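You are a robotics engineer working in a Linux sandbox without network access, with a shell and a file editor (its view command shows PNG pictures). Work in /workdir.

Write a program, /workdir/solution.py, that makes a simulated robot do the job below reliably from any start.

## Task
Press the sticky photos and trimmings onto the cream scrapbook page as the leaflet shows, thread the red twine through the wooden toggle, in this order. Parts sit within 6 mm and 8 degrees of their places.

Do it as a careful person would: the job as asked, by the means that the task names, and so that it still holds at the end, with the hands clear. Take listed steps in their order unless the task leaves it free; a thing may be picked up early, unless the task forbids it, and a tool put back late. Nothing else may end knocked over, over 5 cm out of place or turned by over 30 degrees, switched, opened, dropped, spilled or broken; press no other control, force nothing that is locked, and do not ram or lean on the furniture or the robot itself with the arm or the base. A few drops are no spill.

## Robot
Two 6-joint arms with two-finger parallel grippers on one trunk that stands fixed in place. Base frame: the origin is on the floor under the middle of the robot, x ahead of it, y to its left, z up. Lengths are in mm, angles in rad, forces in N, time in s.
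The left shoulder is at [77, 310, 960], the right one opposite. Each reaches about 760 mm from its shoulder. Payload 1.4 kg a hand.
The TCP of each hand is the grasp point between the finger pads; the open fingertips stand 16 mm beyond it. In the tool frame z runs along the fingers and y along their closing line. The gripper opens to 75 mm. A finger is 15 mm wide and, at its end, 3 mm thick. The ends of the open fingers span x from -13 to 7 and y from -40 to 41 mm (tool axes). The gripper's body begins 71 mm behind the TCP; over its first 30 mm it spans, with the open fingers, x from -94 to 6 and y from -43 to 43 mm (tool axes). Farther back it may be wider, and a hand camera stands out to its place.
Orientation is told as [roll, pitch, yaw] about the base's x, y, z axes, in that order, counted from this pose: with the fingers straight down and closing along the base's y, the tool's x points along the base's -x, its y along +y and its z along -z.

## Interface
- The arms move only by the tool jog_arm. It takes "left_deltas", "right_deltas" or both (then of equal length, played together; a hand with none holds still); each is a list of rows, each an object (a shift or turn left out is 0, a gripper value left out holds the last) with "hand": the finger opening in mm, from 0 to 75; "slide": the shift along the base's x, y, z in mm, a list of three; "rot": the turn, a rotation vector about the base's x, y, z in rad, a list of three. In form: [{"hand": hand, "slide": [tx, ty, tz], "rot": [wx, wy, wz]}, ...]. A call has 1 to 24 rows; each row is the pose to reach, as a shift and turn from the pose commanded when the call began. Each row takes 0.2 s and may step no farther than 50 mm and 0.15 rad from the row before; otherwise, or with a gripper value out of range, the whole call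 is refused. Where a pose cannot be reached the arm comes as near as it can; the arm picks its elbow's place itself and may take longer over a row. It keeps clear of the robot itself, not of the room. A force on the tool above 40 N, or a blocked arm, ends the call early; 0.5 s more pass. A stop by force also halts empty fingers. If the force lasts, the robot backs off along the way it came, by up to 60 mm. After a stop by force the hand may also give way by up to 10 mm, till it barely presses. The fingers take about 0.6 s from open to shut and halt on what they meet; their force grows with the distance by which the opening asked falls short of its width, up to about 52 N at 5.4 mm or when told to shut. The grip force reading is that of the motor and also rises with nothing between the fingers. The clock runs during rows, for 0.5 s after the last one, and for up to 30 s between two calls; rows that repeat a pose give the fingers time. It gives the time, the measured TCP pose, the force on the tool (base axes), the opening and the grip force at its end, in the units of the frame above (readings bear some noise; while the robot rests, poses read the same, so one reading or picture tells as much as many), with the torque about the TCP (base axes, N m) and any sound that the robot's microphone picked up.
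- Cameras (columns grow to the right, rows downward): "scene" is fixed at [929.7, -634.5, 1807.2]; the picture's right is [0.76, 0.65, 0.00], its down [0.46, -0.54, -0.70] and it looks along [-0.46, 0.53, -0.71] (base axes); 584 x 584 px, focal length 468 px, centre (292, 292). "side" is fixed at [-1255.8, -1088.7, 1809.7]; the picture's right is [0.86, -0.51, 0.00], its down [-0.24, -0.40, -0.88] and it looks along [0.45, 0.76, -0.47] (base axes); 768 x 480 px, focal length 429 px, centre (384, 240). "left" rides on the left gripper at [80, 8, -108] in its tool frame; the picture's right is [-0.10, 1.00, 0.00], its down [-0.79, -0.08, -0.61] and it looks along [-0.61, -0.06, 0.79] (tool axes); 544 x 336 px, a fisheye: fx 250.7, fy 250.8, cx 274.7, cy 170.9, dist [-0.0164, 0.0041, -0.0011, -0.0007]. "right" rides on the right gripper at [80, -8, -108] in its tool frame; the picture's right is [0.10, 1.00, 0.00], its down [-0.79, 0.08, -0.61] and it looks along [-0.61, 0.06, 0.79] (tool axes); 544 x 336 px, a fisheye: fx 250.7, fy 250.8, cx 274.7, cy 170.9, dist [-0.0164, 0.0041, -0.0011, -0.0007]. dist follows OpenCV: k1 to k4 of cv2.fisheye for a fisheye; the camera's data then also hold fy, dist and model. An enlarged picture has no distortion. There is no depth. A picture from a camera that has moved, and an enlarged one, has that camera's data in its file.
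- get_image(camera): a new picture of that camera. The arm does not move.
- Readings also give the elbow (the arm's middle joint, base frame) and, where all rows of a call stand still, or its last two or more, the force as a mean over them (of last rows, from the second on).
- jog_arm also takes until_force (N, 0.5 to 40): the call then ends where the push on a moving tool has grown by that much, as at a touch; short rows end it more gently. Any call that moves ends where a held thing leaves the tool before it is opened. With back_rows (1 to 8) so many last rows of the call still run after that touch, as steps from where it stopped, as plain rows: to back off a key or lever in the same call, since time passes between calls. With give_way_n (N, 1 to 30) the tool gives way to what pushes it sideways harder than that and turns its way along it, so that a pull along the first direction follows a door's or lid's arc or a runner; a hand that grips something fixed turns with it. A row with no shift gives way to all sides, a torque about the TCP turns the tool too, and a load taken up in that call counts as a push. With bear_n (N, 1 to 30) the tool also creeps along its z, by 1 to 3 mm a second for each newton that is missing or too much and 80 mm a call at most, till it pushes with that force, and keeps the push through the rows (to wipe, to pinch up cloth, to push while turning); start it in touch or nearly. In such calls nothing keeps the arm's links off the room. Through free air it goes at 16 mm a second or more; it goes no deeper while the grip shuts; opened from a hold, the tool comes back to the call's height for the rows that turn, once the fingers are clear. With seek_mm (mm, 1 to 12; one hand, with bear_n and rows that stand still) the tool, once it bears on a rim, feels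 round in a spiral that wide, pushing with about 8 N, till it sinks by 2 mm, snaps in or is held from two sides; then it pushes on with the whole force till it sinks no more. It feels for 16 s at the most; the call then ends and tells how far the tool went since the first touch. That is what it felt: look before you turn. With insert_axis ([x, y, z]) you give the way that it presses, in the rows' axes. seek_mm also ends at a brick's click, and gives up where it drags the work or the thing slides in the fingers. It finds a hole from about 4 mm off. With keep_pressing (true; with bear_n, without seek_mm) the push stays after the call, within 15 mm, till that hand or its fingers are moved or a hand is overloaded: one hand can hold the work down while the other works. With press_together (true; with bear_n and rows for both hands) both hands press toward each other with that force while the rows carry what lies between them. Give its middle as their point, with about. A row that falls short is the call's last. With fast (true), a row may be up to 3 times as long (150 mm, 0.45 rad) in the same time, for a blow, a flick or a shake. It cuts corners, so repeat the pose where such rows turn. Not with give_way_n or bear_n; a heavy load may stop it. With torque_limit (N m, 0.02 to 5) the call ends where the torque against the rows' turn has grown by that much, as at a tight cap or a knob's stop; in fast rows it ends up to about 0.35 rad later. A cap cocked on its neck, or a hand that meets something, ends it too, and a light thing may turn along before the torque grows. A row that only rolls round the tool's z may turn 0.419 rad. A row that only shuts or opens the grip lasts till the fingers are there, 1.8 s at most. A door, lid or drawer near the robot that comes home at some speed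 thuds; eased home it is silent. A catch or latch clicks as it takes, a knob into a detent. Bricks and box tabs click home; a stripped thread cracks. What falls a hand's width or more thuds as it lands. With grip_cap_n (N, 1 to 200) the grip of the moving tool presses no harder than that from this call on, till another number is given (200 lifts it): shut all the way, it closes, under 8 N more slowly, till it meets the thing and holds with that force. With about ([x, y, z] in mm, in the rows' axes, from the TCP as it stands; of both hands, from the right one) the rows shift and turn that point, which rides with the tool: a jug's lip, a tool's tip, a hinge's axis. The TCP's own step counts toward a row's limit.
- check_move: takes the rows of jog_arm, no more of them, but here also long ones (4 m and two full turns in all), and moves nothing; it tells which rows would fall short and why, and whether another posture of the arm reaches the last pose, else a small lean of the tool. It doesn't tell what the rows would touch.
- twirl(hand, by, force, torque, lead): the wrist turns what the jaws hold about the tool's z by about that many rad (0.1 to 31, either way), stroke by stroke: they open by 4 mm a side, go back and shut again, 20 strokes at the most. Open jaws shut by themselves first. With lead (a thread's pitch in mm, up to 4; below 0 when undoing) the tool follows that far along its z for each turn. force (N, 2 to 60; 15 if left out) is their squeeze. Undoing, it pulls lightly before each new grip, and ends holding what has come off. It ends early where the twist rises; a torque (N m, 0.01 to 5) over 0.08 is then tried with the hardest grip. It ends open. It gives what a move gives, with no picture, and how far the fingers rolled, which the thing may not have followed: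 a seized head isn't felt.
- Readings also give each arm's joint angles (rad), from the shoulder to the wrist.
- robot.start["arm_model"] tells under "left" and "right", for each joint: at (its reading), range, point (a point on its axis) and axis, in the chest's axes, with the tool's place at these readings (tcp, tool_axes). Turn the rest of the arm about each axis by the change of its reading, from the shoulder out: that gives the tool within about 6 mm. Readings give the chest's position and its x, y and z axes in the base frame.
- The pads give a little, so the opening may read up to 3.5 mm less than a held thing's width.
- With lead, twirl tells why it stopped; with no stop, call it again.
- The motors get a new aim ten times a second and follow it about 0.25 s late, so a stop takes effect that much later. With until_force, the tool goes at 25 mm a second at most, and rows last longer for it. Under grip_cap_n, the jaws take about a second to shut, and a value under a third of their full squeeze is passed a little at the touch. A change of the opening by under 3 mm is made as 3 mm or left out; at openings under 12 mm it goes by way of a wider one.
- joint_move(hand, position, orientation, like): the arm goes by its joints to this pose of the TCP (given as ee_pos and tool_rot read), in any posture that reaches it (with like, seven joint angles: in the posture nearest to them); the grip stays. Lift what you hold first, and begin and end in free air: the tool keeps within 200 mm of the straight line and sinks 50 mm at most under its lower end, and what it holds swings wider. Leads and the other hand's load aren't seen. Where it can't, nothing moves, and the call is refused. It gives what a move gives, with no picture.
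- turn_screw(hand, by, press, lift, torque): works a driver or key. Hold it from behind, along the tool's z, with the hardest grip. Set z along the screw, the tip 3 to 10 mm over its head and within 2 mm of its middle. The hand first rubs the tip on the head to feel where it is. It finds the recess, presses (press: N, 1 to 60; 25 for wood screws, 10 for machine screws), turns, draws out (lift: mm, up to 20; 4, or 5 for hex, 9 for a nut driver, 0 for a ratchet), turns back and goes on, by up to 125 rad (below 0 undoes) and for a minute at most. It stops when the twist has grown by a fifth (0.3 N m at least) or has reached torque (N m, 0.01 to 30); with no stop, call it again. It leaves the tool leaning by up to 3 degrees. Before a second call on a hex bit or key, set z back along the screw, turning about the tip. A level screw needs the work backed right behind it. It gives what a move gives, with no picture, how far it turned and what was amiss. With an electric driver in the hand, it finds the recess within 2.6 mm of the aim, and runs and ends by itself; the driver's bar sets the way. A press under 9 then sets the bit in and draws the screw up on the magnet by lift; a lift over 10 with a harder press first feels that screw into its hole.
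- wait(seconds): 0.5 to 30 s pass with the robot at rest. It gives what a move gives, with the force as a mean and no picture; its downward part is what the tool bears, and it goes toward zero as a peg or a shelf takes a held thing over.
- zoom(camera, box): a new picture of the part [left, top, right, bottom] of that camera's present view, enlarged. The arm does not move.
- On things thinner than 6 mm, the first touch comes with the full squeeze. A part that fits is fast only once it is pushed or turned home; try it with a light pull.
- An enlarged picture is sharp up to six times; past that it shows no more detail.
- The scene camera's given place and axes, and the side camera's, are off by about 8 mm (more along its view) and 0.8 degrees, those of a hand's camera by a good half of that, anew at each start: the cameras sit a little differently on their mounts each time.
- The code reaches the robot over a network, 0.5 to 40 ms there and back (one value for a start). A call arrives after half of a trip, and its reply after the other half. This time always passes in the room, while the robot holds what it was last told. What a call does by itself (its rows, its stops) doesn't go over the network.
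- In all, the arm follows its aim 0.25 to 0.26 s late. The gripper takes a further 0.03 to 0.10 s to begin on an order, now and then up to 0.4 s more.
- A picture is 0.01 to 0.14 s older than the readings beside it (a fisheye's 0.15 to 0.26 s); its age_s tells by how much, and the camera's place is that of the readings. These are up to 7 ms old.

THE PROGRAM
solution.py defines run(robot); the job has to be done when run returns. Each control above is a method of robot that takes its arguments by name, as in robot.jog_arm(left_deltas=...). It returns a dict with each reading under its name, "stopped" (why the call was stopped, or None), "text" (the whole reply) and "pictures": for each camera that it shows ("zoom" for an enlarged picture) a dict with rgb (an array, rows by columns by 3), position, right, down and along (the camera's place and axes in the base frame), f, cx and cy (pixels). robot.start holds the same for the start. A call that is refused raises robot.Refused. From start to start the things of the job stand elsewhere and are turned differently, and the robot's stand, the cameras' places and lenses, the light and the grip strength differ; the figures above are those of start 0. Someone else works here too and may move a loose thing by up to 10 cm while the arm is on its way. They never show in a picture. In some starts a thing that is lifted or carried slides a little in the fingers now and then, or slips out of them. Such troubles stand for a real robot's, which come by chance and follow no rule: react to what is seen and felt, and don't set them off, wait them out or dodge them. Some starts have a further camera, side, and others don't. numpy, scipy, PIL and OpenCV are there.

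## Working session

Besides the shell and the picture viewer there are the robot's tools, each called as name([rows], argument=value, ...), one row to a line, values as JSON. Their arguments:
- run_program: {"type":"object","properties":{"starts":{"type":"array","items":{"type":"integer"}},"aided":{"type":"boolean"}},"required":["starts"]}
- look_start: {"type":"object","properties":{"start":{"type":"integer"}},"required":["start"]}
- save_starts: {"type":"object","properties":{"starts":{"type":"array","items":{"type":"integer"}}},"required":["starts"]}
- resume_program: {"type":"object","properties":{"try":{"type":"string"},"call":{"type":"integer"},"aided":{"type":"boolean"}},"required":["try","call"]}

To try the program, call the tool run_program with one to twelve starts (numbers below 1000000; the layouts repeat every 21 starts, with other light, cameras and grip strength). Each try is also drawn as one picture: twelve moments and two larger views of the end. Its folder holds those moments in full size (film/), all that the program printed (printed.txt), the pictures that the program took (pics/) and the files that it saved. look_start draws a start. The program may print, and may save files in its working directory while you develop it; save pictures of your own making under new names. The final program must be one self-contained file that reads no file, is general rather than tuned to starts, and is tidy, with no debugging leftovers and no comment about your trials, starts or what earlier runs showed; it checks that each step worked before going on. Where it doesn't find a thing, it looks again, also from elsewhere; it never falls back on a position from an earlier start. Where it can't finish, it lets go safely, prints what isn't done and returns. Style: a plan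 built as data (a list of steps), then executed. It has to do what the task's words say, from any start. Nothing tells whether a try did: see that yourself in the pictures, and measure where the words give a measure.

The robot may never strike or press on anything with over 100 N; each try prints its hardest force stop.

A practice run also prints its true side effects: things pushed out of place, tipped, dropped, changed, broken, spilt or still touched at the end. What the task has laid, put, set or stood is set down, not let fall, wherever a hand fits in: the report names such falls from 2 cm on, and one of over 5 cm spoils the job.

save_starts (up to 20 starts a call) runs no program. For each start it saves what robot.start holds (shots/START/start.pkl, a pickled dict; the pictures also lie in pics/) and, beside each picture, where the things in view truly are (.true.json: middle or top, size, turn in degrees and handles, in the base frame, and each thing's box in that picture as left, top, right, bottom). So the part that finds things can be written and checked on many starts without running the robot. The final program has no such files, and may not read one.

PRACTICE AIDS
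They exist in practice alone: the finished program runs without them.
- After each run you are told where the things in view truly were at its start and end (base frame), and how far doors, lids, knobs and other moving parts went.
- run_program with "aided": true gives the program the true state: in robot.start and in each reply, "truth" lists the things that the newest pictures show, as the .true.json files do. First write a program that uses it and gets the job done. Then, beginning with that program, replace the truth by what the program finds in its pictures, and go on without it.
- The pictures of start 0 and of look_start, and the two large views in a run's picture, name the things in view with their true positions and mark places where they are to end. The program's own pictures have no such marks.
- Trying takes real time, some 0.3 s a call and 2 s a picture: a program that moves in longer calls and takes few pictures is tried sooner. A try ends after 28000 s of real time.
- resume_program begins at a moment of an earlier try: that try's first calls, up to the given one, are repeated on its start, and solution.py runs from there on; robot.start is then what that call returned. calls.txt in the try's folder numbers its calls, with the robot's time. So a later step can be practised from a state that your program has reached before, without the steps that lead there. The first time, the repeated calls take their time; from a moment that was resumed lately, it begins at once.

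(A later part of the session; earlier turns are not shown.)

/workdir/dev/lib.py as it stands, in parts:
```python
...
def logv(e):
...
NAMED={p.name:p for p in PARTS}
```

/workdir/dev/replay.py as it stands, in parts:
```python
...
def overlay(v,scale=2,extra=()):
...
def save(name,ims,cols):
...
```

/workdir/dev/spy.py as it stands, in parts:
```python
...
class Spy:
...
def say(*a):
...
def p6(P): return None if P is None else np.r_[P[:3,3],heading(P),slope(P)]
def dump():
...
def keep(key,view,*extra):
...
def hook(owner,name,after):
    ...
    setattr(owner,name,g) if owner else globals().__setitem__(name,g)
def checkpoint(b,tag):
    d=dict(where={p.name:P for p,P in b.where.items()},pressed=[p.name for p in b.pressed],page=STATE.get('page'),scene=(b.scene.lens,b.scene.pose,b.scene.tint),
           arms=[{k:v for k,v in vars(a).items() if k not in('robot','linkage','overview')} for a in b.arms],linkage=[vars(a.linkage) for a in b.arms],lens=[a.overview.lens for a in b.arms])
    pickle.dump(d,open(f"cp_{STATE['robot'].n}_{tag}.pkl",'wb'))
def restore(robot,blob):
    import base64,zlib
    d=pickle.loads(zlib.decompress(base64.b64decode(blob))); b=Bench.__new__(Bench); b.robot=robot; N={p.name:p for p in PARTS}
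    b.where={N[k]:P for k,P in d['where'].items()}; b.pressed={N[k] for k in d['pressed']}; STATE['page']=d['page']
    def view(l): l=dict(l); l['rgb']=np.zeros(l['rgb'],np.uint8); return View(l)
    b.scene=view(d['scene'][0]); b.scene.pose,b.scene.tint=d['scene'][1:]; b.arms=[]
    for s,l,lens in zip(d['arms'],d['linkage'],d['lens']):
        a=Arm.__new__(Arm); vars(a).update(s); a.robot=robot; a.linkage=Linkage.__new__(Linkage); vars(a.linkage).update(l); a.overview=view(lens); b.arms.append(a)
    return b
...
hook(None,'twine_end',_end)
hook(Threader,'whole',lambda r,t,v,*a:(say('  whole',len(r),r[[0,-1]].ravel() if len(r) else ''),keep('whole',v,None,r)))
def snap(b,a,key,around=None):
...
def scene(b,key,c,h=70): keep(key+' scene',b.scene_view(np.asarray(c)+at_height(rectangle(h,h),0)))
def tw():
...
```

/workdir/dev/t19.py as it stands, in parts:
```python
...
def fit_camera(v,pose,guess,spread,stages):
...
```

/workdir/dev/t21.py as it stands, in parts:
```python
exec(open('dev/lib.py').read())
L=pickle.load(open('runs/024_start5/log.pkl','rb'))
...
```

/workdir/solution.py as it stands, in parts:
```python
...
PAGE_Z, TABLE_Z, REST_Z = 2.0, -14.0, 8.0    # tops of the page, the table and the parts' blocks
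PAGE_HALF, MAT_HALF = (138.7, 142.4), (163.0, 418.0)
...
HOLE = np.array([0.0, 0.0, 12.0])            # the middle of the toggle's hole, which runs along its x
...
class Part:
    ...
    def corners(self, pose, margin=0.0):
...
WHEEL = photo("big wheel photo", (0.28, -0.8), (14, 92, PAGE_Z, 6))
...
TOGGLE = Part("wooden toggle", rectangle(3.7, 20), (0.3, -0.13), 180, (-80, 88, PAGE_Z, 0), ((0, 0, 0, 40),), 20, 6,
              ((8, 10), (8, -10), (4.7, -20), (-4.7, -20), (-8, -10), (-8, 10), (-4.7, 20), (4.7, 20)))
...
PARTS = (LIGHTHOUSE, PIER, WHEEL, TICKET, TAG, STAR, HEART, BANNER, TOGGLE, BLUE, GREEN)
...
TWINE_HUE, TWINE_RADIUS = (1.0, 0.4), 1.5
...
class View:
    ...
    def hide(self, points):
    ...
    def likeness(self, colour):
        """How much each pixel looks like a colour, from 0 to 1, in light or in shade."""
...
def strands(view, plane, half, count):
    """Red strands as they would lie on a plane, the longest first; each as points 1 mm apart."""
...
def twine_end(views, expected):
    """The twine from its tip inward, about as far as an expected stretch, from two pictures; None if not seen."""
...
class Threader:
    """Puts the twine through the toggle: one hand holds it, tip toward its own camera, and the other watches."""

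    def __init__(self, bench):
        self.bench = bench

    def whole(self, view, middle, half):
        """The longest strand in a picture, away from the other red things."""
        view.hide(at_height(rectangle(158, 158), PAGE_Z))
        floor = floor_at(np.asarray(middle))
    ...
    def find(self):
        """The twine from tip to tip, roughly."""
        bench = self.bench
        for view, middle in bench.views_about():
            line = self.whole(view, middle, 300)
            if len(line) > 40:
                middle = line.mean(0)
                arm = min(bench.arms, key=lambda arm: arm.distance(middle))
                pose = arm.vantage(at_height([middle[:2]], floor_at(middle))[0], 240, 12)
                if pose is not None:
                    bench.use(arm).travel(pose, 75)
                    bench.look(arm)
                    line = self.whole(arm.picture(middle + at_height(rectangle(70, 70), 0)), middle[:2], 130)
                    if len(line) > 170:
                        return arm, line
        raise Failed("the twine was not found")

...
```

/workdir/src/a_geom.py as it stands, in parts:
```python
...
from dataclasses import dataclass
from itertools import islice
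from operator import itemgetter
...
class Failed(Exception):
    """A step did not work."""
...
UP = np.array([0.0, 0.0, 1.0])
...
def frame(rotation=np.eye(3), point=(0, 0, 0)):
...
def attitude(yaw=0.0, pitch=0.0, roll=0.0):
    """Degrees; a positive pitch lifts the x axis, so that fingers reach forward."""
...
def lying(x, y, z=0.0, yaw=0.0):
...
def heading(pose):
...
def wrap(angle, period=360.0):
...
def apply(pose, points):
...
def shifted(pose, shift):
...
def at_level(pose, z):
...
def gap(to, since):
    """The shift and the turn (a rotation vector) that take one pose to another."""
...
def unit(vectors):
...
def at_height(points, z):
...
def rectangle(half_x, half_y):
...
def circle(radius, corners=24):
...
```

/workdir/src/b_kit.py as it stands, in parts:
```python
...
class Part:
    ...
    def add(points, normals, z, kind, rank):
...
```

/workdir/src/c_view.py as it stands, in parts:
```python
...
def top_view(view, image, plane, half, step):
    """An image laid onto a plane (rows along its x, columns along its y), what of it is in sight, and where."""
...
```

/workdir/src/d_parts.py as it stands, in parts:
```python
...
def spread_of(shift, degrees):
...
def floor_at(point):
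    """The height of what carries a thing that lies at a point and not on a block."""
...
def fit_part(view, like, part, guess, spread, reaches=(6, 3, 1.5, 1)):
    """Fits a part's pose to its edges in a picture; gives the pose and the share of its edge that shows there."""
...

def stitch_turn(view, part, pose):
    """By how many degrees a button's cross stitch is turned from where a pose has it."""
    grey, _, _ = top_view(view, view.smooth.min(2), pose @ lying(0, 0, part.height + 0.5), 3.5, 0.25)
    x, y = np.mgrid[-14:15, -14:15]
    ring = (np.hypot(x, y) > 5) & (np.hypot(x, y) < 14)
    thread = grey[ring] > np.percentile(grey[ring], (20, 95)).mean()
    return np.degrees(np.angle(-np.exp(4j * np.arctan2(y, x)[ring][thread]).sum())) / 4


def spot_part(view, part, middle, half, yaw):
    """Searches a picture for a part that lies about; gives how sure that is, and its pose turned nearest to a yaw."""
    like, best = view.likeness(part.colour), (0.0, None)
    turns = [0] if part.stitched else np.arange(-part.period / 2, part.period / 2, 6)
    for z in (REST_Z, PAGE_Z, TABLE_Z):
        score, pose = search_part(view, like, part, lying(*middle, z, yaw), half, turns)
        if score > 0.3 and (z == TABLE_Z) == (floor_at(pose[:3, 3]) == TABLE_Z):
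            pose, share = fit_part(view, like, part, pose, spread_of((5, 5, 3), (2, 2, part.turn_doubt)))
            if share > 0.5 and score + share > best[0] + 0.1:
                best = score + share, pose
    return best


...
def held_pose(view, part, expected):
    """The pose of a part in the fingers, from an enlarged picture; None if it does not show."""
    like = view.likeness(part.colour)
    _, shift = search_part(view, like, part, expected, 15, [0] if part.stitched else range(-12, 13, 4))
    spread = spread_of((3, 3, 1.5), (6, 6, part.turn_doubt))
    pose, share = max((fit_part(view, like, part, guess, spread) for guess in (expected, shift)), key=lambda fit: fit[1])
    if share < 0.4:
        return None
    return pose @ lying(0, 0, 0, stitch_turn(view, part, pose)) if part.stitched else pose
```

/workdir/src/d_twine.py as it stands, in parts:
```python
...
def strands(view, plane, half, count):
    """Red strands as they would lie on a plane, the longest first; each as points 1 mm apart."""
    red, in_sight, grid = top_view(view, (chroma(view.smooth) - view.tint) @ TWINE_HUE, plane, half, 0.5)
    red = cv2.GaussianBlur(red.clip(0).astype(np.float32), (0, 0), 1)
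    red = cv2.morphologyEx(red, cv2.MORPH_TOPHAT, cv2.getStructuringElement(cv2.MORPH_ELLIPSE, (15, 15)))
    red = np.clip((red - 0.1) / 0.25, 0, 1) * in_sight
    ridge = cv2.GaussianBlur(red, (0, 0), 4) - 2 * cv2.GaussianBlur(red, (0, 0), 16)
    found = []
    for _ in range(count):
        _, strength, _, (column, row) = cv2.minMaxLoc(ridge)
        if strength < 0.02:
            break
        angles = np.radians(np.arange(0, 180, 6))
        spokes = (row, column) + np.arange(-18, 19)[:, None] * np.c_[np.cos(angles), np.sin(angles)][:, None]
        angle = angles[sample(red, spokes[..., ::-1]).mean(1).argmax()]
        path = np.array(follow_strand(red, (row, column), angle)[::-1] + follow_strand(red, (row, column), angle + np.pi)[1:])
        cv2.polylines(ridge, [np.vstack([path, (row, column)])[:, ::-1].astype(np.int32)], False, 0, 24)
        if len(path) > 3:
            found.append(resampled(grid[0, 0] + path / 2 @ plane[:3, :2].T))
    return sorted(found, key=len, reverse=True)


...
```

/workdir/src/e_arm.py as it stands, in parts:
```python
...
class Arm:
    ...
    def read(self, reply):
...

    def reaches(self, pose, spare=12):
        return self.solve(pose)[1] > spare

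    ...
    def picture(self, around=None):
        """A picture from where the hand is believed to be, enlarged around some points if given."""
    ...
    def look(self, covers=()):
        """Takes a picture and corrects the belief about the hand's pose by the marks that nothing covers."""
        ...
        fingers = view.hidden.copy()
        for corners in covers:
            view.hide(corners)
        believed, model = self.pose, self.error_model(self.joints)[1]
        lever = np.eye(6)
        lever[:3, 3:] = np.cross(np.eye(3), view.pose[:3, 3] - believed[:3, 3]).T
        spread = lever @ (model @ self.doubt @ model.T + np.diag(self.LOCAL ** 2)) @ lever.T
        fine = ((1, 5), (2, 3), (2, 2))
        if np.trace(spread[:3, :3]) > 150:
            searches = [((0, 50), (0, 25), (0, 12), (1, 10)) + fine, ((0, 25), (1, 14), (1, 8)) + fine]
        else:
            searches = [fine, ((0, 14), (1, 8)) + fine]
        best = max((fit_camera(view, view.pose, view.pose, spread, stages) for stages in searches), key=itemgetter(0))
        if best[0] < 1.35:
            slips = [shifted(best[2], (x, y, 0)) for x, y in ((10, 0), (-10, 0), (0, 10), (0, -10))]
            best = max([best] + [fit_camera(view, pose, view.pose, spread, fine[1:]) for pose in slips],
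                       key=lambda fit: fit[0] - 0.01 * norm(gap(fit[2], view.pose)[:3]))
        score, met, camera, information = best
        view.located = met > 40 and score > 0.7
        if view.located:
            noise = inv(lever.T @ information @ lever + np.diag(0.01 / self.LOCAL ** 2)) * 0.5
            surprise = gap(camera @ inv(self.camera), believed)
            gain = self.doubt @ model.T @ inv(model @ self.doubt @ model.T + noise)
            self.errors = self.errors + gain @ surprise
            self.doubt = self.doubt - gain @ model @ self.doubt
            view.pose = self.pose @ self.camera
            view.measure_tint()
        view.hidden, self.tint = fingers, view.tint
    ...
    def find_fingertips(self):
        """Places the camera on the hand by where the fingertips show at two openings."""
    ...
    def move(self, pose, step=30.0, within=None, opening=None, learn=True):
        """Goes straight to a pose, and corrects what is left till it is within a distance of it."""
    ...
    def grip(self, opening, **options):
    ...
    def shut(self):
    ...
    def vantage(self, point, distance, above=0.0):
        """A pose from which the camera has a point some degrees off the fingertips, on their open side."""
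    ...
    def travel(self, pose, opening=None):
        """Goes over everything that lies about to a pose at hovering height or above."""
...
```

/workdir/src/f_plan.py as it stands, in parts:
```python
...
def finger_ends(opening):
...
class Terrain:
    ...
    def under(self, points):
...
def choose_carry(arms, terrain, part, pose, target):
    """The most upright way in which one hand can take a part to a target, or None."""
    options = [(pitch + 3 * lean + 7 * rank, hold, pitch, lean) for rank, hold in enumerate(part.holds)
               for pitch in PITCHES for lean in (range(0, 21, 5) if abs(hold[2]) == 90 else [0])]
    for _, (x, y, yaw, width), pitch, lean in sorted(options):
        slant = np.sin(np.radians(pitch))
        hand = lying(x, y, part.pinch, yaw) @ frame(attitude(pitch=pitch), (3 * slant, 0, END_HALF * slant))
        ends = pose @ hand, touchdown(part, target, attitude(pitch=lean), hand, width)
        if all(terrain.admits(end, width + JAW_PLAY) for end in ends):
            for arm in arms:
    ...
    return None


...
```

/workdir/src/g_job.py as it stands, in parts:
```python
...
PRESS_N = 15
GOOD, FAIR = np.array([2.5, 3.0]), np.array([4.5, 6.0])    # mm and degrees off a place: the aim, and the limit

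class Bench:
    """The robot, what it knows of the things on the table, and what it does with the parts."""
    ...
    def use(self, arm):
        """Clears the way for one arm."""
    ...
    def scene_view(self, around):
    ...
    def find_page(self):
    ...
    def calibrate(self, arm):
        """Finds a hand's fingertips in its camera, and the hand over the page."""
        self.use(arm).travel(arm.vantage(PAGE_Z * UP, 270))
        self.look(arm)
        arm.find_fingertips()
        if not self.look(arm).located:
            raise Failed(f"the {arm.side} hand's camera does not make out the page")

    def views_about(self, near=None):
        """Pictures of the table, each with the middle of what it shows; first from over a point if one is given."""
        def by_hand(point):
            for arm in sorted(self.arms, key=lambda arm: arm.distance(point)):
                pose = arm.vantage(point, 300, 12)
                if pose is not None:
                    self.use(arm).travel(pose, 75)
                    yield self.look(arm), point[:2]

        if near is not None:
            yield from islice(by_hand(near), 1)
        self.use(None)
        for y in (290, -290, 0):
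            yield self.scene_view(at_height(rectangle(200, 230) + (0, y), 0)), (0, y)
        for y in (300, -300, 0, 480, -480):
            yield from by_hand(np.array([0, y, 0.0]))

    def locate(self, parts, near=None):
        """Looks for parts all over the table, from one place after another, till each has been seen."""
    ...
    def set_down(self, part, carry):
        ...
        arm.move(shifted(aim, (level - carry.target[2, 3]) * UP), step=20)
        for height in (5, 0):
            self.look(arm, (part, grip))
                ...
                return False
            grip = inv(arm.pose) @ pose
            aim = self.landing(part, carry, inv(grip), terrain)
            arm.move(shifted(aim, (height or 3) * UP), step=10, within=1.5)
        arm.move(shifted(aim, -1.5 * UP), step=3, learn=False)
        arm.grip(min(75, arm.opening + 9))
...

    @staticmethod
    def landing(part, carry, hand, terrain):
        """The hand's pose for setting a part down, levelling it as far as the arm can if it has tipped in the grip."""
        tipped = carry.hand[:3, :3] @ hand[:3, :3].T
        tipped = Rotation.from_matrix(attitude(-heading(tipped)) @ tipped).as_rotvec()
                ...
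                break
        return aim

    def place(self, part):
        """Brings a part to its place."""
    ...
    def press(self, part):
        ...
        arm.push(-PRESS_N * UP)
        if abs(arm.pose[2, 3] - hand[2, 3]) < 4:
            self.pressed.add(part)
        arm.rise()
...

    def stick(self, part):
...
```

View /workdir/pics/s.png

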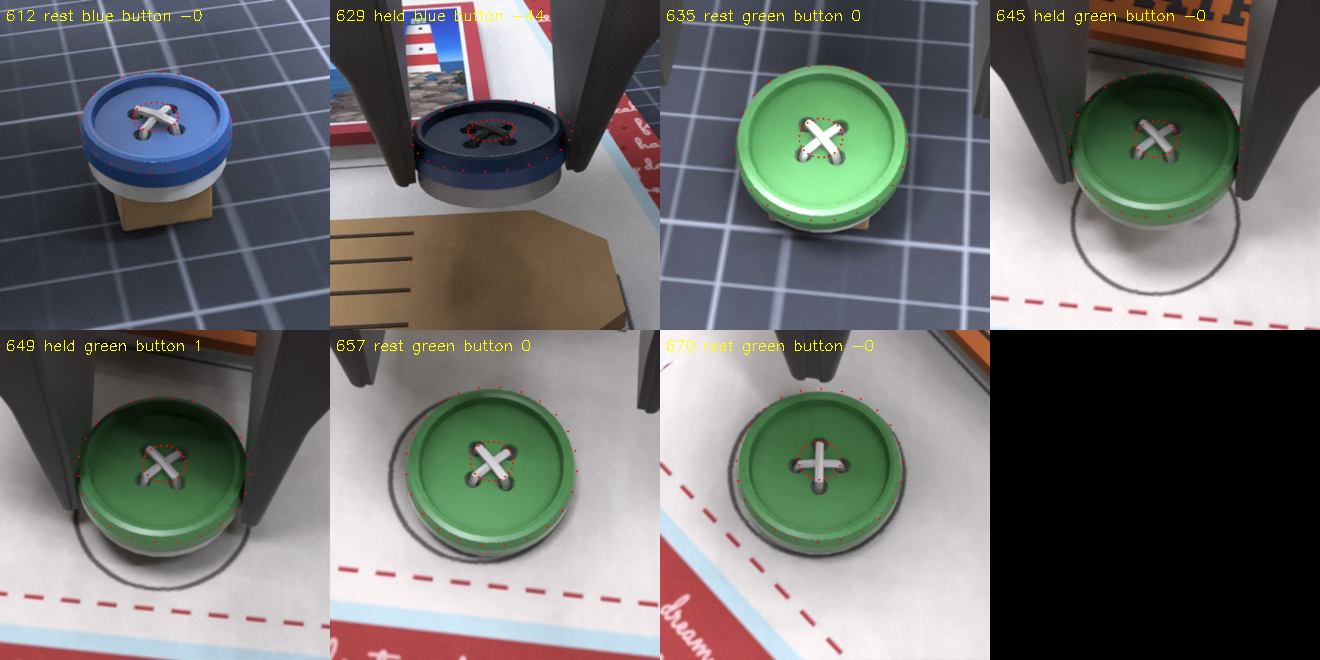

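```bash
cd /workdir && python - <<'E'
import re
def sub(f,a,b):
    s=open(f).read(); assert s.count(a)==1,(f,a,s.count(a)); open(f,'w').write(s.replace(a,b))
sub('src/d_parts.py','''    pose, share = max((fit_part(view, like, part, guess, spread) for guess in (expected, shift)), key=lambda fit: fit[1])
    if share < 0.4:
        return None
    return pose @ lying(0, 0, 0, stitch_turn(view, part, pose)) if part.stitched else pose
''','''    pose, share = max((fit_part(view, like, part, guess, spread) for guess in (expected, shift)), key=itemgetter(1))
    return pose if share > 0.4 else None
''')
sub('src/d_parts.py','''    """By how many degrees a button's cross stitch is turned from where a pose has it."""
    grey, _, _ = top_view(view, view.smooth.min(2), pose @ lying(0, 0, part.height + 0.5), 3.5, 0.25)
    x, y = np.mgrid[-14:15, -14:15]
    ring = (np.hypot(x, y) > 5) & (np.hypot(x, y) < 14)
    thread = grey[ring] > np.percentile(grey[ring], (20, 95)).mean()
    return np.degrees(np.angle(-np.exp(4j * np.arctan2(y, x)[ring][thread]).sum())) / 4
''','''    """By how many degrees a button's cross stitch is turned from where a pose has it; 0 if it does not show."""
    grey, _, _ = top_view(view, view.smooth.min(2), pose @ lying(0, 0, part.height + 0.5), 5.5, 0.25)
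    x, y = np.mgrid[-14:15, -14:15]
    arms = -np.exp(4j * np.arctan2(y, x)) * (np.abs(np.hypot(x, y) - 10) < 4)
    thread = (grey > np.percentile(grey[8:-8, 8:-8], (20, 95)).mean()).astype(float)
    best = max(((thread[row:row + 29, column:column + 29] * arms).sum() for row in range(17) for column in range(17)),
               key=abs)
    return np.degrees(np.angle(best)) / 4 if abs(best) > 70 else 0.0
''')
sub('src/e_arm.py','''        if best[0] < 1.35:
            slips = [shifted(best[2], (x, y, 0)) for x, y in ((10, 0), (-10, 0), (0, 10), (0, -10))]
            best = max([best] + [fit_camera(view, pose, view.pose, spread, fine[1:]) for pose in slips],
                       key=lambda fit: fit[0] - 0.01 * norm(gap(fit[2], view.pose)[:3]))
''','''        if best[0] < 1.35:
            wide = spread + spread_of(8, 1)
            slips = [shifted(best[2], (x, y, 0)) for x, y in ((10, 0), (-10, 0), (0, 10), (0, -10))]
            others = [fit_camera(view, pose, view.pose, wide, fine[1:]) for pose in slips]
            other = max(others + [fit_camera(view, view.pose, view.pose, wide, coarse[1])], key=itemgetter(0))
            best = other if other[0] > best[0] + 0.3 else best
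''')
sub('src/e_arm.py','''        if np.trace(spread[:3, :3]) > 150:
            searches = [((0, 50), (0, 25), (0, 12), (1, 10)) + fine, ((0, 25), (1, 14), (1, 8)) + fine]
        else:
            searches = [fine, ((0, 14), (1, 8)) + fine]
''','''        coarse = [((0, 50), (0, 25), (0, 12), (1, 10)) + fine, ((0, 25), (1, 14), (1, 8)) + fine]
        searches = coarse if np.trace(spread[:3, :3]) > 150 else [fine, ((0, 14), (1, 8)) + fine]
''')
sub('src/d_twine.py','''    red = np.clip((red - 0.1) / 0.25, 0, 1) * in_sight
''','''    red = np.pad((np.clip((red - 0.1) / 0.25, 0, 1) * in_sight)[1:-1, 1:-1], 1)
''')
E
cat > dev/t22.py <<'E'
exec(open('dev/lib.py').read())
src=open('src/d_parts.py').read()
exec(src[src.index('def stitch_turn'):src.index('def spot_part')].replace("return np.degrees(np.angle(best)) / 4 if abs(best) > 70 else 0.0","return np.degrees(np.angle(best)) / 4,abs(best)"))
for run in glob.glob('runs/02[34]*/log.pkl'):
  for e in pickle.load(open(run,'rb')):
    if 'button' in e[0] and 'nospot' not in e[0]:
        v=logv(e); p=NAMED[e[5]]; P=e[6]
        print(e[0],[np.round(np.add(stitch_turn(v,p,shifted(P,s)),(heading(P),0)),1) for s in((0,0,0),(1.2,0,0),(0,1.2,0),(0,0,-1.5))])
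E
python dev/t22.py
```

```text
612 rest blue button [array([ -1.7, 118.6]), array([ -1.3, 111. ]), array([ -1.5, 116. ]), array([ -1.3, 118.4])]
629 held blue button [array([-58. , 103.6]), array([-58., 114.]), array([-58.3, 112. ]), array([-59.2,  99.7])]
635 rest green button [array([ -0.6, 134.2]), array([ -0.1, 135.8]), array([ -0.7, 132.5]), array([ -0.5, 132.6])]
645 held green button [array([  0.2, 118.1]), array([  0.5, 125.6]), array([ -0.3, 115.9]), array([ -0.7, 110.2])]
649 held green button [array([  1.2, 122.8]), array([  0.7, 125.2]), array([  1.4, 121.5]), array([  1. , 118.4])]
657 rest green button [array([  0.2, 129.7]), array([ -0.2, 128.8]), array([ -0.3, 130.5]), array([ -0.3, 125.9])]
670 rest green button [array([ -0.3, 130.1]), array([  0.3, 128.1]), array([  0.2, 130.5]), array([  0. , 131.7])]
```

```bash
cd /workdir && cat > dev/t22.py <<'E'
exec(open('dev/lib.py').read())
for run in glob.glob('runs/02[34]*/log.pkl'):
  for e in pickle.load(open(run,'rb')):
    if 'button' in e[0] and 'nospot' not in e[0]:
        v=logv(e); p=NAMED[e[5]]; P=e[6]
        g=top_view(v, v.smooth.min(2), P @ lying(0, 0, p.height + 0.5), 5.5, 0.25)[0]
        print(e[0],np.percentile(g[8:-8,8:-8],(20,95)),np.median(g))
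E
python dev/t22.py
```

```text
612 rest blue button [ 68.3 203.9] 93.736336
629 held blue button [22.9 55.6] 45.869095
635 rest green button [106.4 254. ] 122.22785
645 held green button [ 44.3 156.8] 55.45198
649 held green button [ 37.9 149.5] 49.39423
657 rest green button [ 70.8 210.9] 80.891304
670 rest green button [ 56.9 178.3] 63.08076
```

```bash
cd /workdir && python - <<'E'
def sub(f,a,b):
    s=open(f).read(); assert s.count(a)==1,(f,a,s.count(a)); open(f,'w').write(s.replace(a,b))
sub('src/d_parts.py','''    thread = (grey > np.percentile(grey[8:-8, 8:-8], (20, 95)).mean()).astype(float)
    best = max(((thread[row:row + 29, column:column + 29] * arms).sum() for row in range(17) for column in range(17)),
               key=abs)
    return np.degrees(np.angle(best)) / 4 if abs(best) > 70 else 0.0
''','''    dark, light = np.percentile(grey[8:-8, 8:-8], (20, 95))
    thread = grey > (dark + light) / 2
    best = max((arms[thread[row:row + 29, column:column + 29]].sum() for row, column in np.ndindex(17, 17)), key=abs)
    return np.degrees(np.angle(best)) / 4 if abs(best) > 70 and light > 1.6 * np.median(grey) else 0.0
''')
sub('src/f_plan.py','''    options = [(pitch + 3 * lean + 7 * rank, hold, pitch, lean) for rank, hold in enumerate(part.holds)
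''','''    options = [(pitch + 3 * lean + (1 if part.stitched else 7) * rank, hold, pitch, lean)
               for rank, hold in enumerate(part.holds)
''')
sub('src/e_arm.py','def reaches(self, pose, spare=12):','def reaches(self, pose, spare=14):')
sub('src/g_job.py','GOOD, FAIR = np.array([2.5, 3.0]), np.array([4.5, 6.0]) ','GOOD, FAIR = np.array([3.2, 4.0]), np.array([4.5, 6.0]) ')
sub('src/g_job.py','''        self.look(arm)
        arm.find_fingertips()
''','''        arm.find_fingertips()
''')
sub('src/g_job.py','''        if abs(arm.pose[2, 3] - hand[2, 3]) < 4:
''','''        if -8 < arm.pose[2, 3] - hand[2, 3] < 3 and arm.force[2] > PRESS_N / 3:
''')
sub('src/g_job.py','''    def views_about(self, near=None):
        """Pictures of the table, each with the middle of what it shows; first from over a point if one is given."""
        def by_hand(point):
            for arm in sorted(self.arms, key=lambda arm: arm.distance(point)):
                pose = arm.vantage(point, 300, 12)
                if pose is not None:
                    self.use(arm).travel(pose, 75)
                    yield self.look(arm), point[:2]

        if near is not None:
            yield from islice(by_hand(near), 1)
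        self.use(None)
        for y in (290, -290, 0):
            yield self.scene_view(at_height(rectangle(200, 230) + (0, y), 0)), (0, y)
        for y in (300, -300, 0, 480, -480):
            yield from by_hand(np.array([0, y, 0.0]))
''','''    def hand_over(self, point, distance):
        """Brings the nearer hand's camera to a distance from a point; gives that arm, or None if neither reaches."""
        for arm in sorted(self.arms, key=lambda arm: arm.distance(point)):
            pose = arm.vantage(point, distance, 12)
            if pose is not None:
                self.use(arm).travel(pose, 75)
                return arm
        return None

    def views_about(self, near=None):
        """Pictures of the table, each with the middle of what it shows; first from over a point if one is given."""
        def by_hand(x, y):
            arm = self.hand_over(np.array([x, y, 0.0]), 300)
            if arm is not None:
                yield self.look(arm), (x, y)

        if near is not None:
            yield from by_hand(*near[:2])
        self.use(None)
        for y in (290, -290, 0):
            yield self.scene_view(at_height(rectangle(200, 230) + (0, y), 0)), (0, y)
        for y in (300, -300, 0, 480, -480):
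            for x in (-60, 60):
                yield from by_hand(x, y)
''')
sub('src/g_job.py','''            aim = self.landing(part, carry, inv(grip), terrain)
            arm.move(shifted(aim, (height or 3) * UP), step=10, within=1.5)
''','''            aim = next(self.landings(part, carry, inv(grip), terrain), aim)
            arm.move(shifted(aim, height * UP), step=10, within=1.5)
''')
sub('src/g_job.py','for height in (5, 0):','for height in (5, 3):')
sub('src/g_job.py','''    def landing(part, carry, hand, terrain):
        """The hand's pose for setting a part down, levelling it as far as the arm can if it has tipped in the grip."""
''','''    def landings(part, carry, hand, terrain):
        """Poses of the hand for setting a part down that may have tipped in the grip, the most level first."""
''')
sub('src/g_job.py','''                break
        return aim
''','''                yield aim
''')
E
cat > src/h_twine.py <<'E'


# ---------------------------------------------------------------- the twine

FREE_END, THROUGH = 42, 60    # how far from its tip the twine is held, and how far it is to stand out of the toggle
TWINE_JAWS, TWINE_PITCH = 16, 15
TOGGLE_HALF = TOGGLE.outline[0, 0]


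def point_on(line, length):
    """The point of a line so far from its tip; a negative length leads straight on beyond the tip."""
    index = int(np.clip(length, 0, len(line) - 1))
    return line[index] + (length - index) * way_of(line, index)


def way_of(line, index):
    """The direction in which a line runs from its tip inward, about an index."""
    first = int(np.clip(index - 6, 0, max(0, len(line) - 13)))
    return unit(line[min(first + 12, len(line) - 1)] - line[first])


def compass(way):
    return np.degrees(np.arctan2(way[1], way[0]))


class Threader:
    """Puts the twine through the toggle: one hand holds it, tip toward its own camera, and the other watches."""

    def __init__(self, bench):
        self.bench = bench
        self.arm, self.watcher = bench.arms
        self.end = None    # the twine from its tip to near the fingers, in the frame of the hand that holds it

    @property
    def hole(self):
        """The middle of the toggle's hole; the twine goes in against its x axis."""
        toggle = self.bench.where[TOGGLE]
        return lying(*apply(toggle, HOLE), wrap(heading(toggle), 180))

    # -- finding and taking it

    def survey(self, point, distance, half):
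        """The longest red strand about a point, away from the other red things."""
        point = np.array([*point[:2], floor_at(np.asarray(point)) + 5])
        arm = self.bench.hand_over(point, distance)
        if arm is None:
            return []
        self.bench.look(arm)
        view = arm.picture(point + at_height(half * circle(1, 8), 0))
        for part, pose in self.bench.where.items():
            if np.dot(part.colour, TWINE_HUE) > 0.2:
                view.hide(part.corners(pose, 3))
        inner, outer = (at_height(rectangle(*np.add(PAGE_HALF, margin)), PAGE_Z) for margin in (-12, 16))
        for side in range(4):
            view.hide(np.vstack([inner[[side - 1, side]], outer[[side - 1, side]]]))
        return next(iter(strands(view, lying(*point), half, 8)), [])

    def find(self, near=None):
        """The twine from tip to tip, roughly."""
        places = [(x, y) for y in (480, -480, 290, -290, 0) for x in (70, -70)]
        for place in places if near is None else [near] + places:
            line = self.survey(place, 300, 130)
            if len(line) > 30:
                line = self.survey((line.min(0) + line.max(0)) / 2, 240, 40 + np.ptp(line, axis=0).max() / 2)
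                if len(line) > 90:
                    return line
        raise Failed("the twine was not found")

    def pinch_pose(self, point, way, least_pitch):
        """The most upright pose in which the hand has a point of the twine between its fingertips, or None."""
        terrain = self.bench.terrain()
        for pitch in range(least_pitch, 36, 5):
            hand = frame(attitude(compass(way), pitch), point - 3 * UP)
            fingers = apply(hand, finger_ends(TWINE_JAWS))
            hand = shifted(hand, max(0, (terrain.under(fingers) - fingers[:, 2]).max()) * UP)
            if self.arm.reaches(hand) and self.arm.reaches(shifted(hand, 45 * UP), 8):
                return hand
        return None

    def measure(self, hand, expected):
        """A stretch of the twine where it lies, from two pictures taken left and right of a pose."""
        views = []
        for side in (30, -30):
            self.bench.use(self.arm).travel(shifted(hand, 45 * UP + side * hand[:3, 1]), 75)
            self.bench.look(self.arm)
            views.append(self.arm.picture(np.vstack([expected + 18, expected - 18])))
        return twine_end(views, expected)

    def pinch(self, hand):
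        """Shuts the fingers on the twine at a pose; False if they have not caught it."""
        arm = self.arm
        arm.move(shifted(hand, 25 * UP), opening=TWINE_JAWS)
        self.bench.look(arm)
        arm.move(shifted(hand, 10 * UP), within=2)
        arm.move(hand, step=6, within=1.5)
        arm.shut()
        return True

    def take(self, near=None):
        line = self.find(near)
        self.arm, self.watcher = sorted(self.bench.arms, key=lambda arm: arm.distance(line.mean(0)))
        ends = [line[::step][:FREE_END + 12] for step in (1, -1)]
        end = min(ends, key=lambda end: abs(compass(end[-1] - end[0])) + 0.5 * norm(end[0] - self.hole[:3, 3]))
        hand = self.pinch_pose(end[FREE_END], way_of(end, FREE_END), TWINE_PITCH)
        end = self.measure(hand, end)
        hand = self.pinch_pose(point_on(end, FREE_END), way_of(end, FREE_END), TWINE_PITCH)
        self.pinch(hand)
        self.end = apply(inv(self.arm.pose), end[:FREE_END - 8])

    # -- bringing it to the toggle

    def pose_for(self, rotation, depth):
        """The pose of the hand at which the twine's tip is so deep in the hole (so far before it, if negative)."""
        mouth = apply(self.hole, (TOGGLE_HALF, 0, 0))
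        return frame(rotation, mouth - rotation @ point_on(self.end, depth))

    def best_attitude(self):
        """The attitude of the hand that lines the twine's end up with the hole best, as far as the arm reaches."""
        axis, way = self.hole[:3, 0], way_of(self.end, 0)
        options = [attitude(yaw, pitch, roll) for yaw in range(-45, 46, 5) for pitch in range(0, 31, 5)
                   for roll in range(-30, 31, 10)]
        options.sort(key=lambda r: norm(r @ way - axis) + 0.2 * norm(gap(frame(r), self.arm.pose)[3:])
                     + 0.2 * abs(r[2, 1]))
        for rotation in options:
            if all(self.arm.reaches(shifted(self.pose_for(rotation, depth), up * UP), 10)
                   for depth, up in ((-30, 12), (0, 0), (25, 0))):
                return rotation
        raise Failed("no hand brings the twine to the toggle")

    def post_watcher(self):
        """Has the other hand look along the toggle from the side."""
        watcher, hole = self.watcher, self.hole
        side = 1 if watcher.side == "right" else -1
        for yaw, distance in product((90, 80, 70, 60), (290, 320, 350)):
            rotation = attitude(heading(hole) + side * yaw, 30)
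            pose = frame(rotation, apply(hole, (5, 0, 0)) - rotation @ (watcher.camera[:3, 3] * (1 - distance / 146)))
            if watcher.reaches(pose):
                watcher.travel(pose, 75)
                self.bench.look(watcher)
                return
        raise Failed("the other hand cannot watch the toggle")

    def on_toggle(self, view):
        """Corrects the camera's place by where the toggle shows."""
        toggle = self.bench.where[TOGGLE]
        seen, share = fit_part(view, view.likeness(TOGGLE.colour), TOGGLE, toggle, spread_of(1.5, 0.1), (3, 1.5, 1))
        if share > 0.4:
            view.pose = shifted(view.pose, gap(toggle, seen)[:3])
        return view

    def sight(self, expected):
        """The twine near an expected stretch by the toggle, as both hands see it; None if it does not show."""
        self.bench.look(self.arm)
        around = np.vstack([expected + 10, expected - 10, TOGGLE.corners(self.bench.where[TOGGLE], 4)])
        return twine_end([self.on_toggle(arm.picture(around)) for arm in (self.arm, self.watcher)], expected)

    def carry(self):
        arm = self.arm
        arm.move(at_level(arm.pose, 30), step=8, learn=False)
        hand = shifted(self.pose_for(self.best_attitude(), -30), 12 * UP)
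        arm.move(at_level(shifted(hand, 60 * self.hole[:3, 0]), 30), step=12, learn=False)
        arm.move(hand, step=8)
E
sed -i 's/from itertools import islice/from itertools import islice, product/' src/a_geom.py
python - <<'E'
s=open('/workdir/dev/spy.py').read()
s=s.replace("hook(Threader,'whole',lambda r,t,v,*a:(say('  whole',len(r),r[[0,-1]].ravel() if len(r) else ''),keep('whole',v,None,r)))",
"hook(None,'strands',lambda r,v,pl,h,n:(say('  strands',[len(x) for x in r],r[0][[0,-1]].ravel() if r else ''),keep('strands',v,None,np.vstack(r) if r else np.zeros((0,3)))) if n==8 else None)")
s=s.replace("def checkpoint(b,tag):\n    d=dict(","def checkpoint(b,tag,extra=None):\n    d=dict(extra=extra,")
s=s.replace("scene=(b.scene.lens,","scene=(bare(b.scene.lens),").replace("lens=[a.overview.lens for a in b.arms]","lens=[bare(a.overview.lens) for a in b.arms]")
s=s.replace("def checkpoint(","def bare(l): return dict({k:v for k,v in l.items() if k!='truth'},rgb=l['rgb'].shape)\ndef checkpoint(")
s=s.replace("STATE['page']=d['page']","STATE['page']=d['page']; STATE['extra']=d.get('extra')")
open('/workdir/dev/spy.py','w').write(s)
E
cat > dev/x5.py <<'E'
def run(robot):
    robot=Spy(robot)
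    try:
        b=Bench(robot); b.find_page(); b.locate(PARTS)
        for a in b.arms[::-1]: b.calibrate(a)
        for p in (WHEEL,TOGGLE): b.stick(p)
        t=Threader(b); t.take(); a=t.arm; say('took',a.opening,p6(a.pose),t.end[[0,-1]].ravel(),tw()); checkpoint(b,'took',t.end)
        box=lambda:apply(a.pose,[(x,y,0) for x in(-50,40) for y in(-45,45)])
        snap(b,a,'shut',box()); scene(b,'shut',a.pose[:3,3])
        a.move(at_level(a.pose,30),step=8); snap(b,a,'lift',box()); scene(b,'lift',a.pose[:3,3]); say(tw())
        t.carry(); snap(b,a,'there',box()); scene(b,'there',a.pose[:3,3],110); say(tw(),p6(a.pose))
        t.post_watcher(); snap(b,t.watcher,'watch',box()); checkpoint(b,'there',t.end)
        t.sight(apply(a.pose,t.end))
    except Exception: say(traceback.format_exc()); print(traceback.format_exc())
    finally: dump()
E
cat src/*.py dev/spy.py dev/x5.py > solution.py && python -c "exec(open('solution.py').read())"
```

```text
(no output)
```

run_program(starts=[4], aided=true)

```text
start 4: the program ran to its end; ended at 203 s after 186 calls; force stops 0; side effects: sp twine is still touched; picture: runs/025_start4/film.png
truly, at the start (base frame, mm): big wheel photo middle [595.0, 95.0, 766.0], turned -90.0 degrees; pier photo middle [595.0, -335.0, 766.0], turned -90.0 degrees; lighthouse photo middle [595.0, 190.0, 766.0], turned -90.0 degrees; title banner middle [500.0, 150.0, 766.0], turned -90.0 degrees; journaling tag middle [405.0, -420.0, 766.0], turned -90.0 degrees; fair ticket middle [610.0, -430.0, 766.0], turned -90.0 degrees; pink heart middle [534.0, -425.0, 766.0], turned -90.0 degrees; yellow star middle [492.0, -335.0, 766.0], turned -90.0 degrees; stitched green button middle [405.0, -325.0, 766.0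], turned -90.0 degrees; stitched blue button middle [420.0, 190.0, 766.0], turned -90.0 degrees; wooden toggle middle [420.0, 100.0, 772.0], turned -90.0 degrees; red twine middle [612.0, 362.0, 745.0]; scrapbook page middle [495.0, -120.0, 755.0], turned -90.0 degrees; black project board middle [495.0, -120.0, 751.0], turned -90.0 degrees
truly, at the end (base frame, mm): big wheel photo middle [511.0, -30.0, 759.0], turned -84.0 degrees; pier photo middle [595.0, -335.0, 766.0], turned -90.0 degrees; lighthouse photo middle [595.0, 190.0, 766.0], turned -90.0 degrees; title banner middle [500.0, 150.0, 766.0], turned -90.0 degrees; journaling tag middle [405.0, -420.0, 766.0], turned -90.0 degrees; fair ticket middle [610.0, -430.0, 766.0], turned -90.0 degrees; pink heart middle [534.0, -425.0, 766.0], turned -90.0 degrees; yellow star middle [492.0, -335.0, 766.0], turned -90.0 degrees; stitched green button middle [405.0, -325.0, 766.0], turned -90.0 degrees; stitched blue button middle [420.0, 190.0, 766.0], turned -90.0 degrees; wooden toggle middle [413.0, -32.0, 766.0], turned -90.0 degrees; red twine middle [608.0, 367.0, 762.0]; scrapbook page middle [495.0, -120.0, 755.0], turned -90.0 degrees; black project board middle [495.0, -120.0, 751.0], turned -90.0 degrees
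Traceback (most recent call last):
  File "solution.py", line 1529, in run
    t.carry(); snap(b,a,'there',box()); scene(b,'there',a.pose[:3,3],110); say(tw(),p6(a.pose))
    ~~~~~~~^^
  File "solution.py", line 1432, in carry
    arm.move(at_level(shifted(hand, 60 * self.hole[:3, 0]), 30), step=12, learn=False)
    ~~~~~~~~^^^^^^^^^^^^^^^^^^^^^^^^^^^^^^^^^^^^^^^^^^^^^^^^^^^^^^^^^^^^^^^^^^^^^^^^^^
  File "solution.py", line 900, in move
    complete = self.follow(self.line(pose, step), opening, learn)
                           ~~~~~~~~~^^^^^^^^^^^^
  File "solution.py", line 895, in line
    raise Failed(f"the way is out of the {self.side} arm's reach")
<run_path>.Failed: the way is out of the left arm's reach
```

```bash
cd /workdir; grep -v "spot\|rest\|held" runs/025_start4/trace.txt | cut -c1-220 | head -40; cat > dev/show.py <<'E'
exec(open('dev/lib.py').read())
run,keys=sys.argv[1],sys.argv[2].split(','); size=int(sys.argv[3]) if len(sys.argv)>3 else 450; cols=int(sys.argv[4]) if len(sys.argv)>4 else 4
lo,hi=(int(x) for x in sys.argv[5].split('-')) if len(sys.argv)>5 else (0,99999)
ims=[]
for e in pickle.load(open(glob.glob(f'runs/{run}*/log.pkl')[0],'rb')):
    if any(k in e[0] for k in keys) and lo<=int(e[0].split()[0])<=hi:
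        v=logv(e); ex=[]
        if len(e)>6 and e[5] is None and len(e[6]): ex=[(e[6][::2],(0,255,0))]
        elif len(e)>6 and e[5] is not None: ex=[(NAMED[e[5]].corners(e[6]),(0,255,0))]
        im=overlay(v,size/v.rgb.shape[1],ex)
        if 'scene' in e[0]: im=np.ascontiguousarray(im[::-1,::-1])
        cv2.putText(im,e[0],(5,16),0,.55,(255,255,0),2); ims.append(im)
save('pics/s.png',ims,cols)
E
python dev/show.py 025 strands,end,shut,lift
```

```text
  15    23 calibrated right [-73.8  -4.5 114.6] [ 3.2 -3. ]
  25    36 calibrated left [-83.    8.9 133.3] [-3.5  3.4]
  25    36 route big wheel photo left hand [ 1.3  0.   3.1  0.  25. ] to [14. 92.  2.  6.  0.] lean 0
  38    50   pick True open 53.2 miss [ 0.3 -0.5  0.1]
  59    70   set True open 62.2
  72    89   push True right [18.8 92.9  7.1 30.9 14.6] F [-0.2 -0.1 16.8]
  76    92 DONE big wheel photo off [ 1.7 -1.4  0.1 -0.4  0.1] true [ 2. -1.  3. -0.  0.]
  76    92 route wooden toggle left hand [0. 0. 6. 0. 0.] to [-80.  88.   2.   0.   0.] lean 0
  87   108   pick True open 39.6 miss [-1.8  1.  -1.7]
 117   136   set True open 48.4
 131   156   push True right [-80.5  88.8  20.5  37.5   0.1] F [ 0.6  0.7 14.2]
 135   158 DONE wooden toggle off [-1.9  0.8 -0.  -0.1  0. ] true [-2.  0. 10.  0.  0.]
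 141   166   strands [213] [ 65.3 467.   -9.   65.  500.   -9. ]
 145   169   strands [212] [ 65.1 466.6  -9.   64.9 499.5  -9. ]
 154   174   end (53, array([ 66.5, 466.4, -13.1,  90.6, 465. ,  -3.5, 116.1, 463.5,  -7.5])) exp [ 65.1 466.6  -9.  117.9 463.3  -9. ]
 176   198 took 0.0 [106.4 464.3  -9.3  -3.6  15. ] [-39.7  -0.4   6.6  -6.9  -0.2   8.2] (array([117., 485.,  -9.]), np.float64(-3.0), array([ 67., 497.,  66., 467., 159., 481., 154., 504.]))
 185   202 (array([113., 488.,   4.]), np.float64(28.0), array([ 65., 493.,  66., 466., 149., 483., 148., 507.]))
 186   203 Traceback (most recent call last):
  File "solution.py", line 1529, in run
    t.carry(); snap(b,a,'there',box()); scene(b,'there',a.pose[:3,3],110); say(tw(),p6(a.pose))
    ~~~~~~~^^
  File "solution.py", line 1432, in carry
    arm.move(at_level(shifted(hand, 60 * self.hole[:3, 0]), 30), step=12, learn=False)
    ~~~~~~~~^^^^^^^^^^^^^^^^^^^^^^^^^^^^^^^^^^^^^^^^^^^^^^^^^^^^^^^^^^^^^^^^^^^^^^^^^^
  File "solution.py", line 900, in move
    complete = self.follow(self.line(pose, step), opening, learn)
                           ~~~~~~~~~^^^^^^^^^^^^
  File "solution.py", line 895, in line
    raise Failed(f"the way is out of the {self.side} arm's reach")
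<run_path>.Failed: the way is out of the left arm's reach
```

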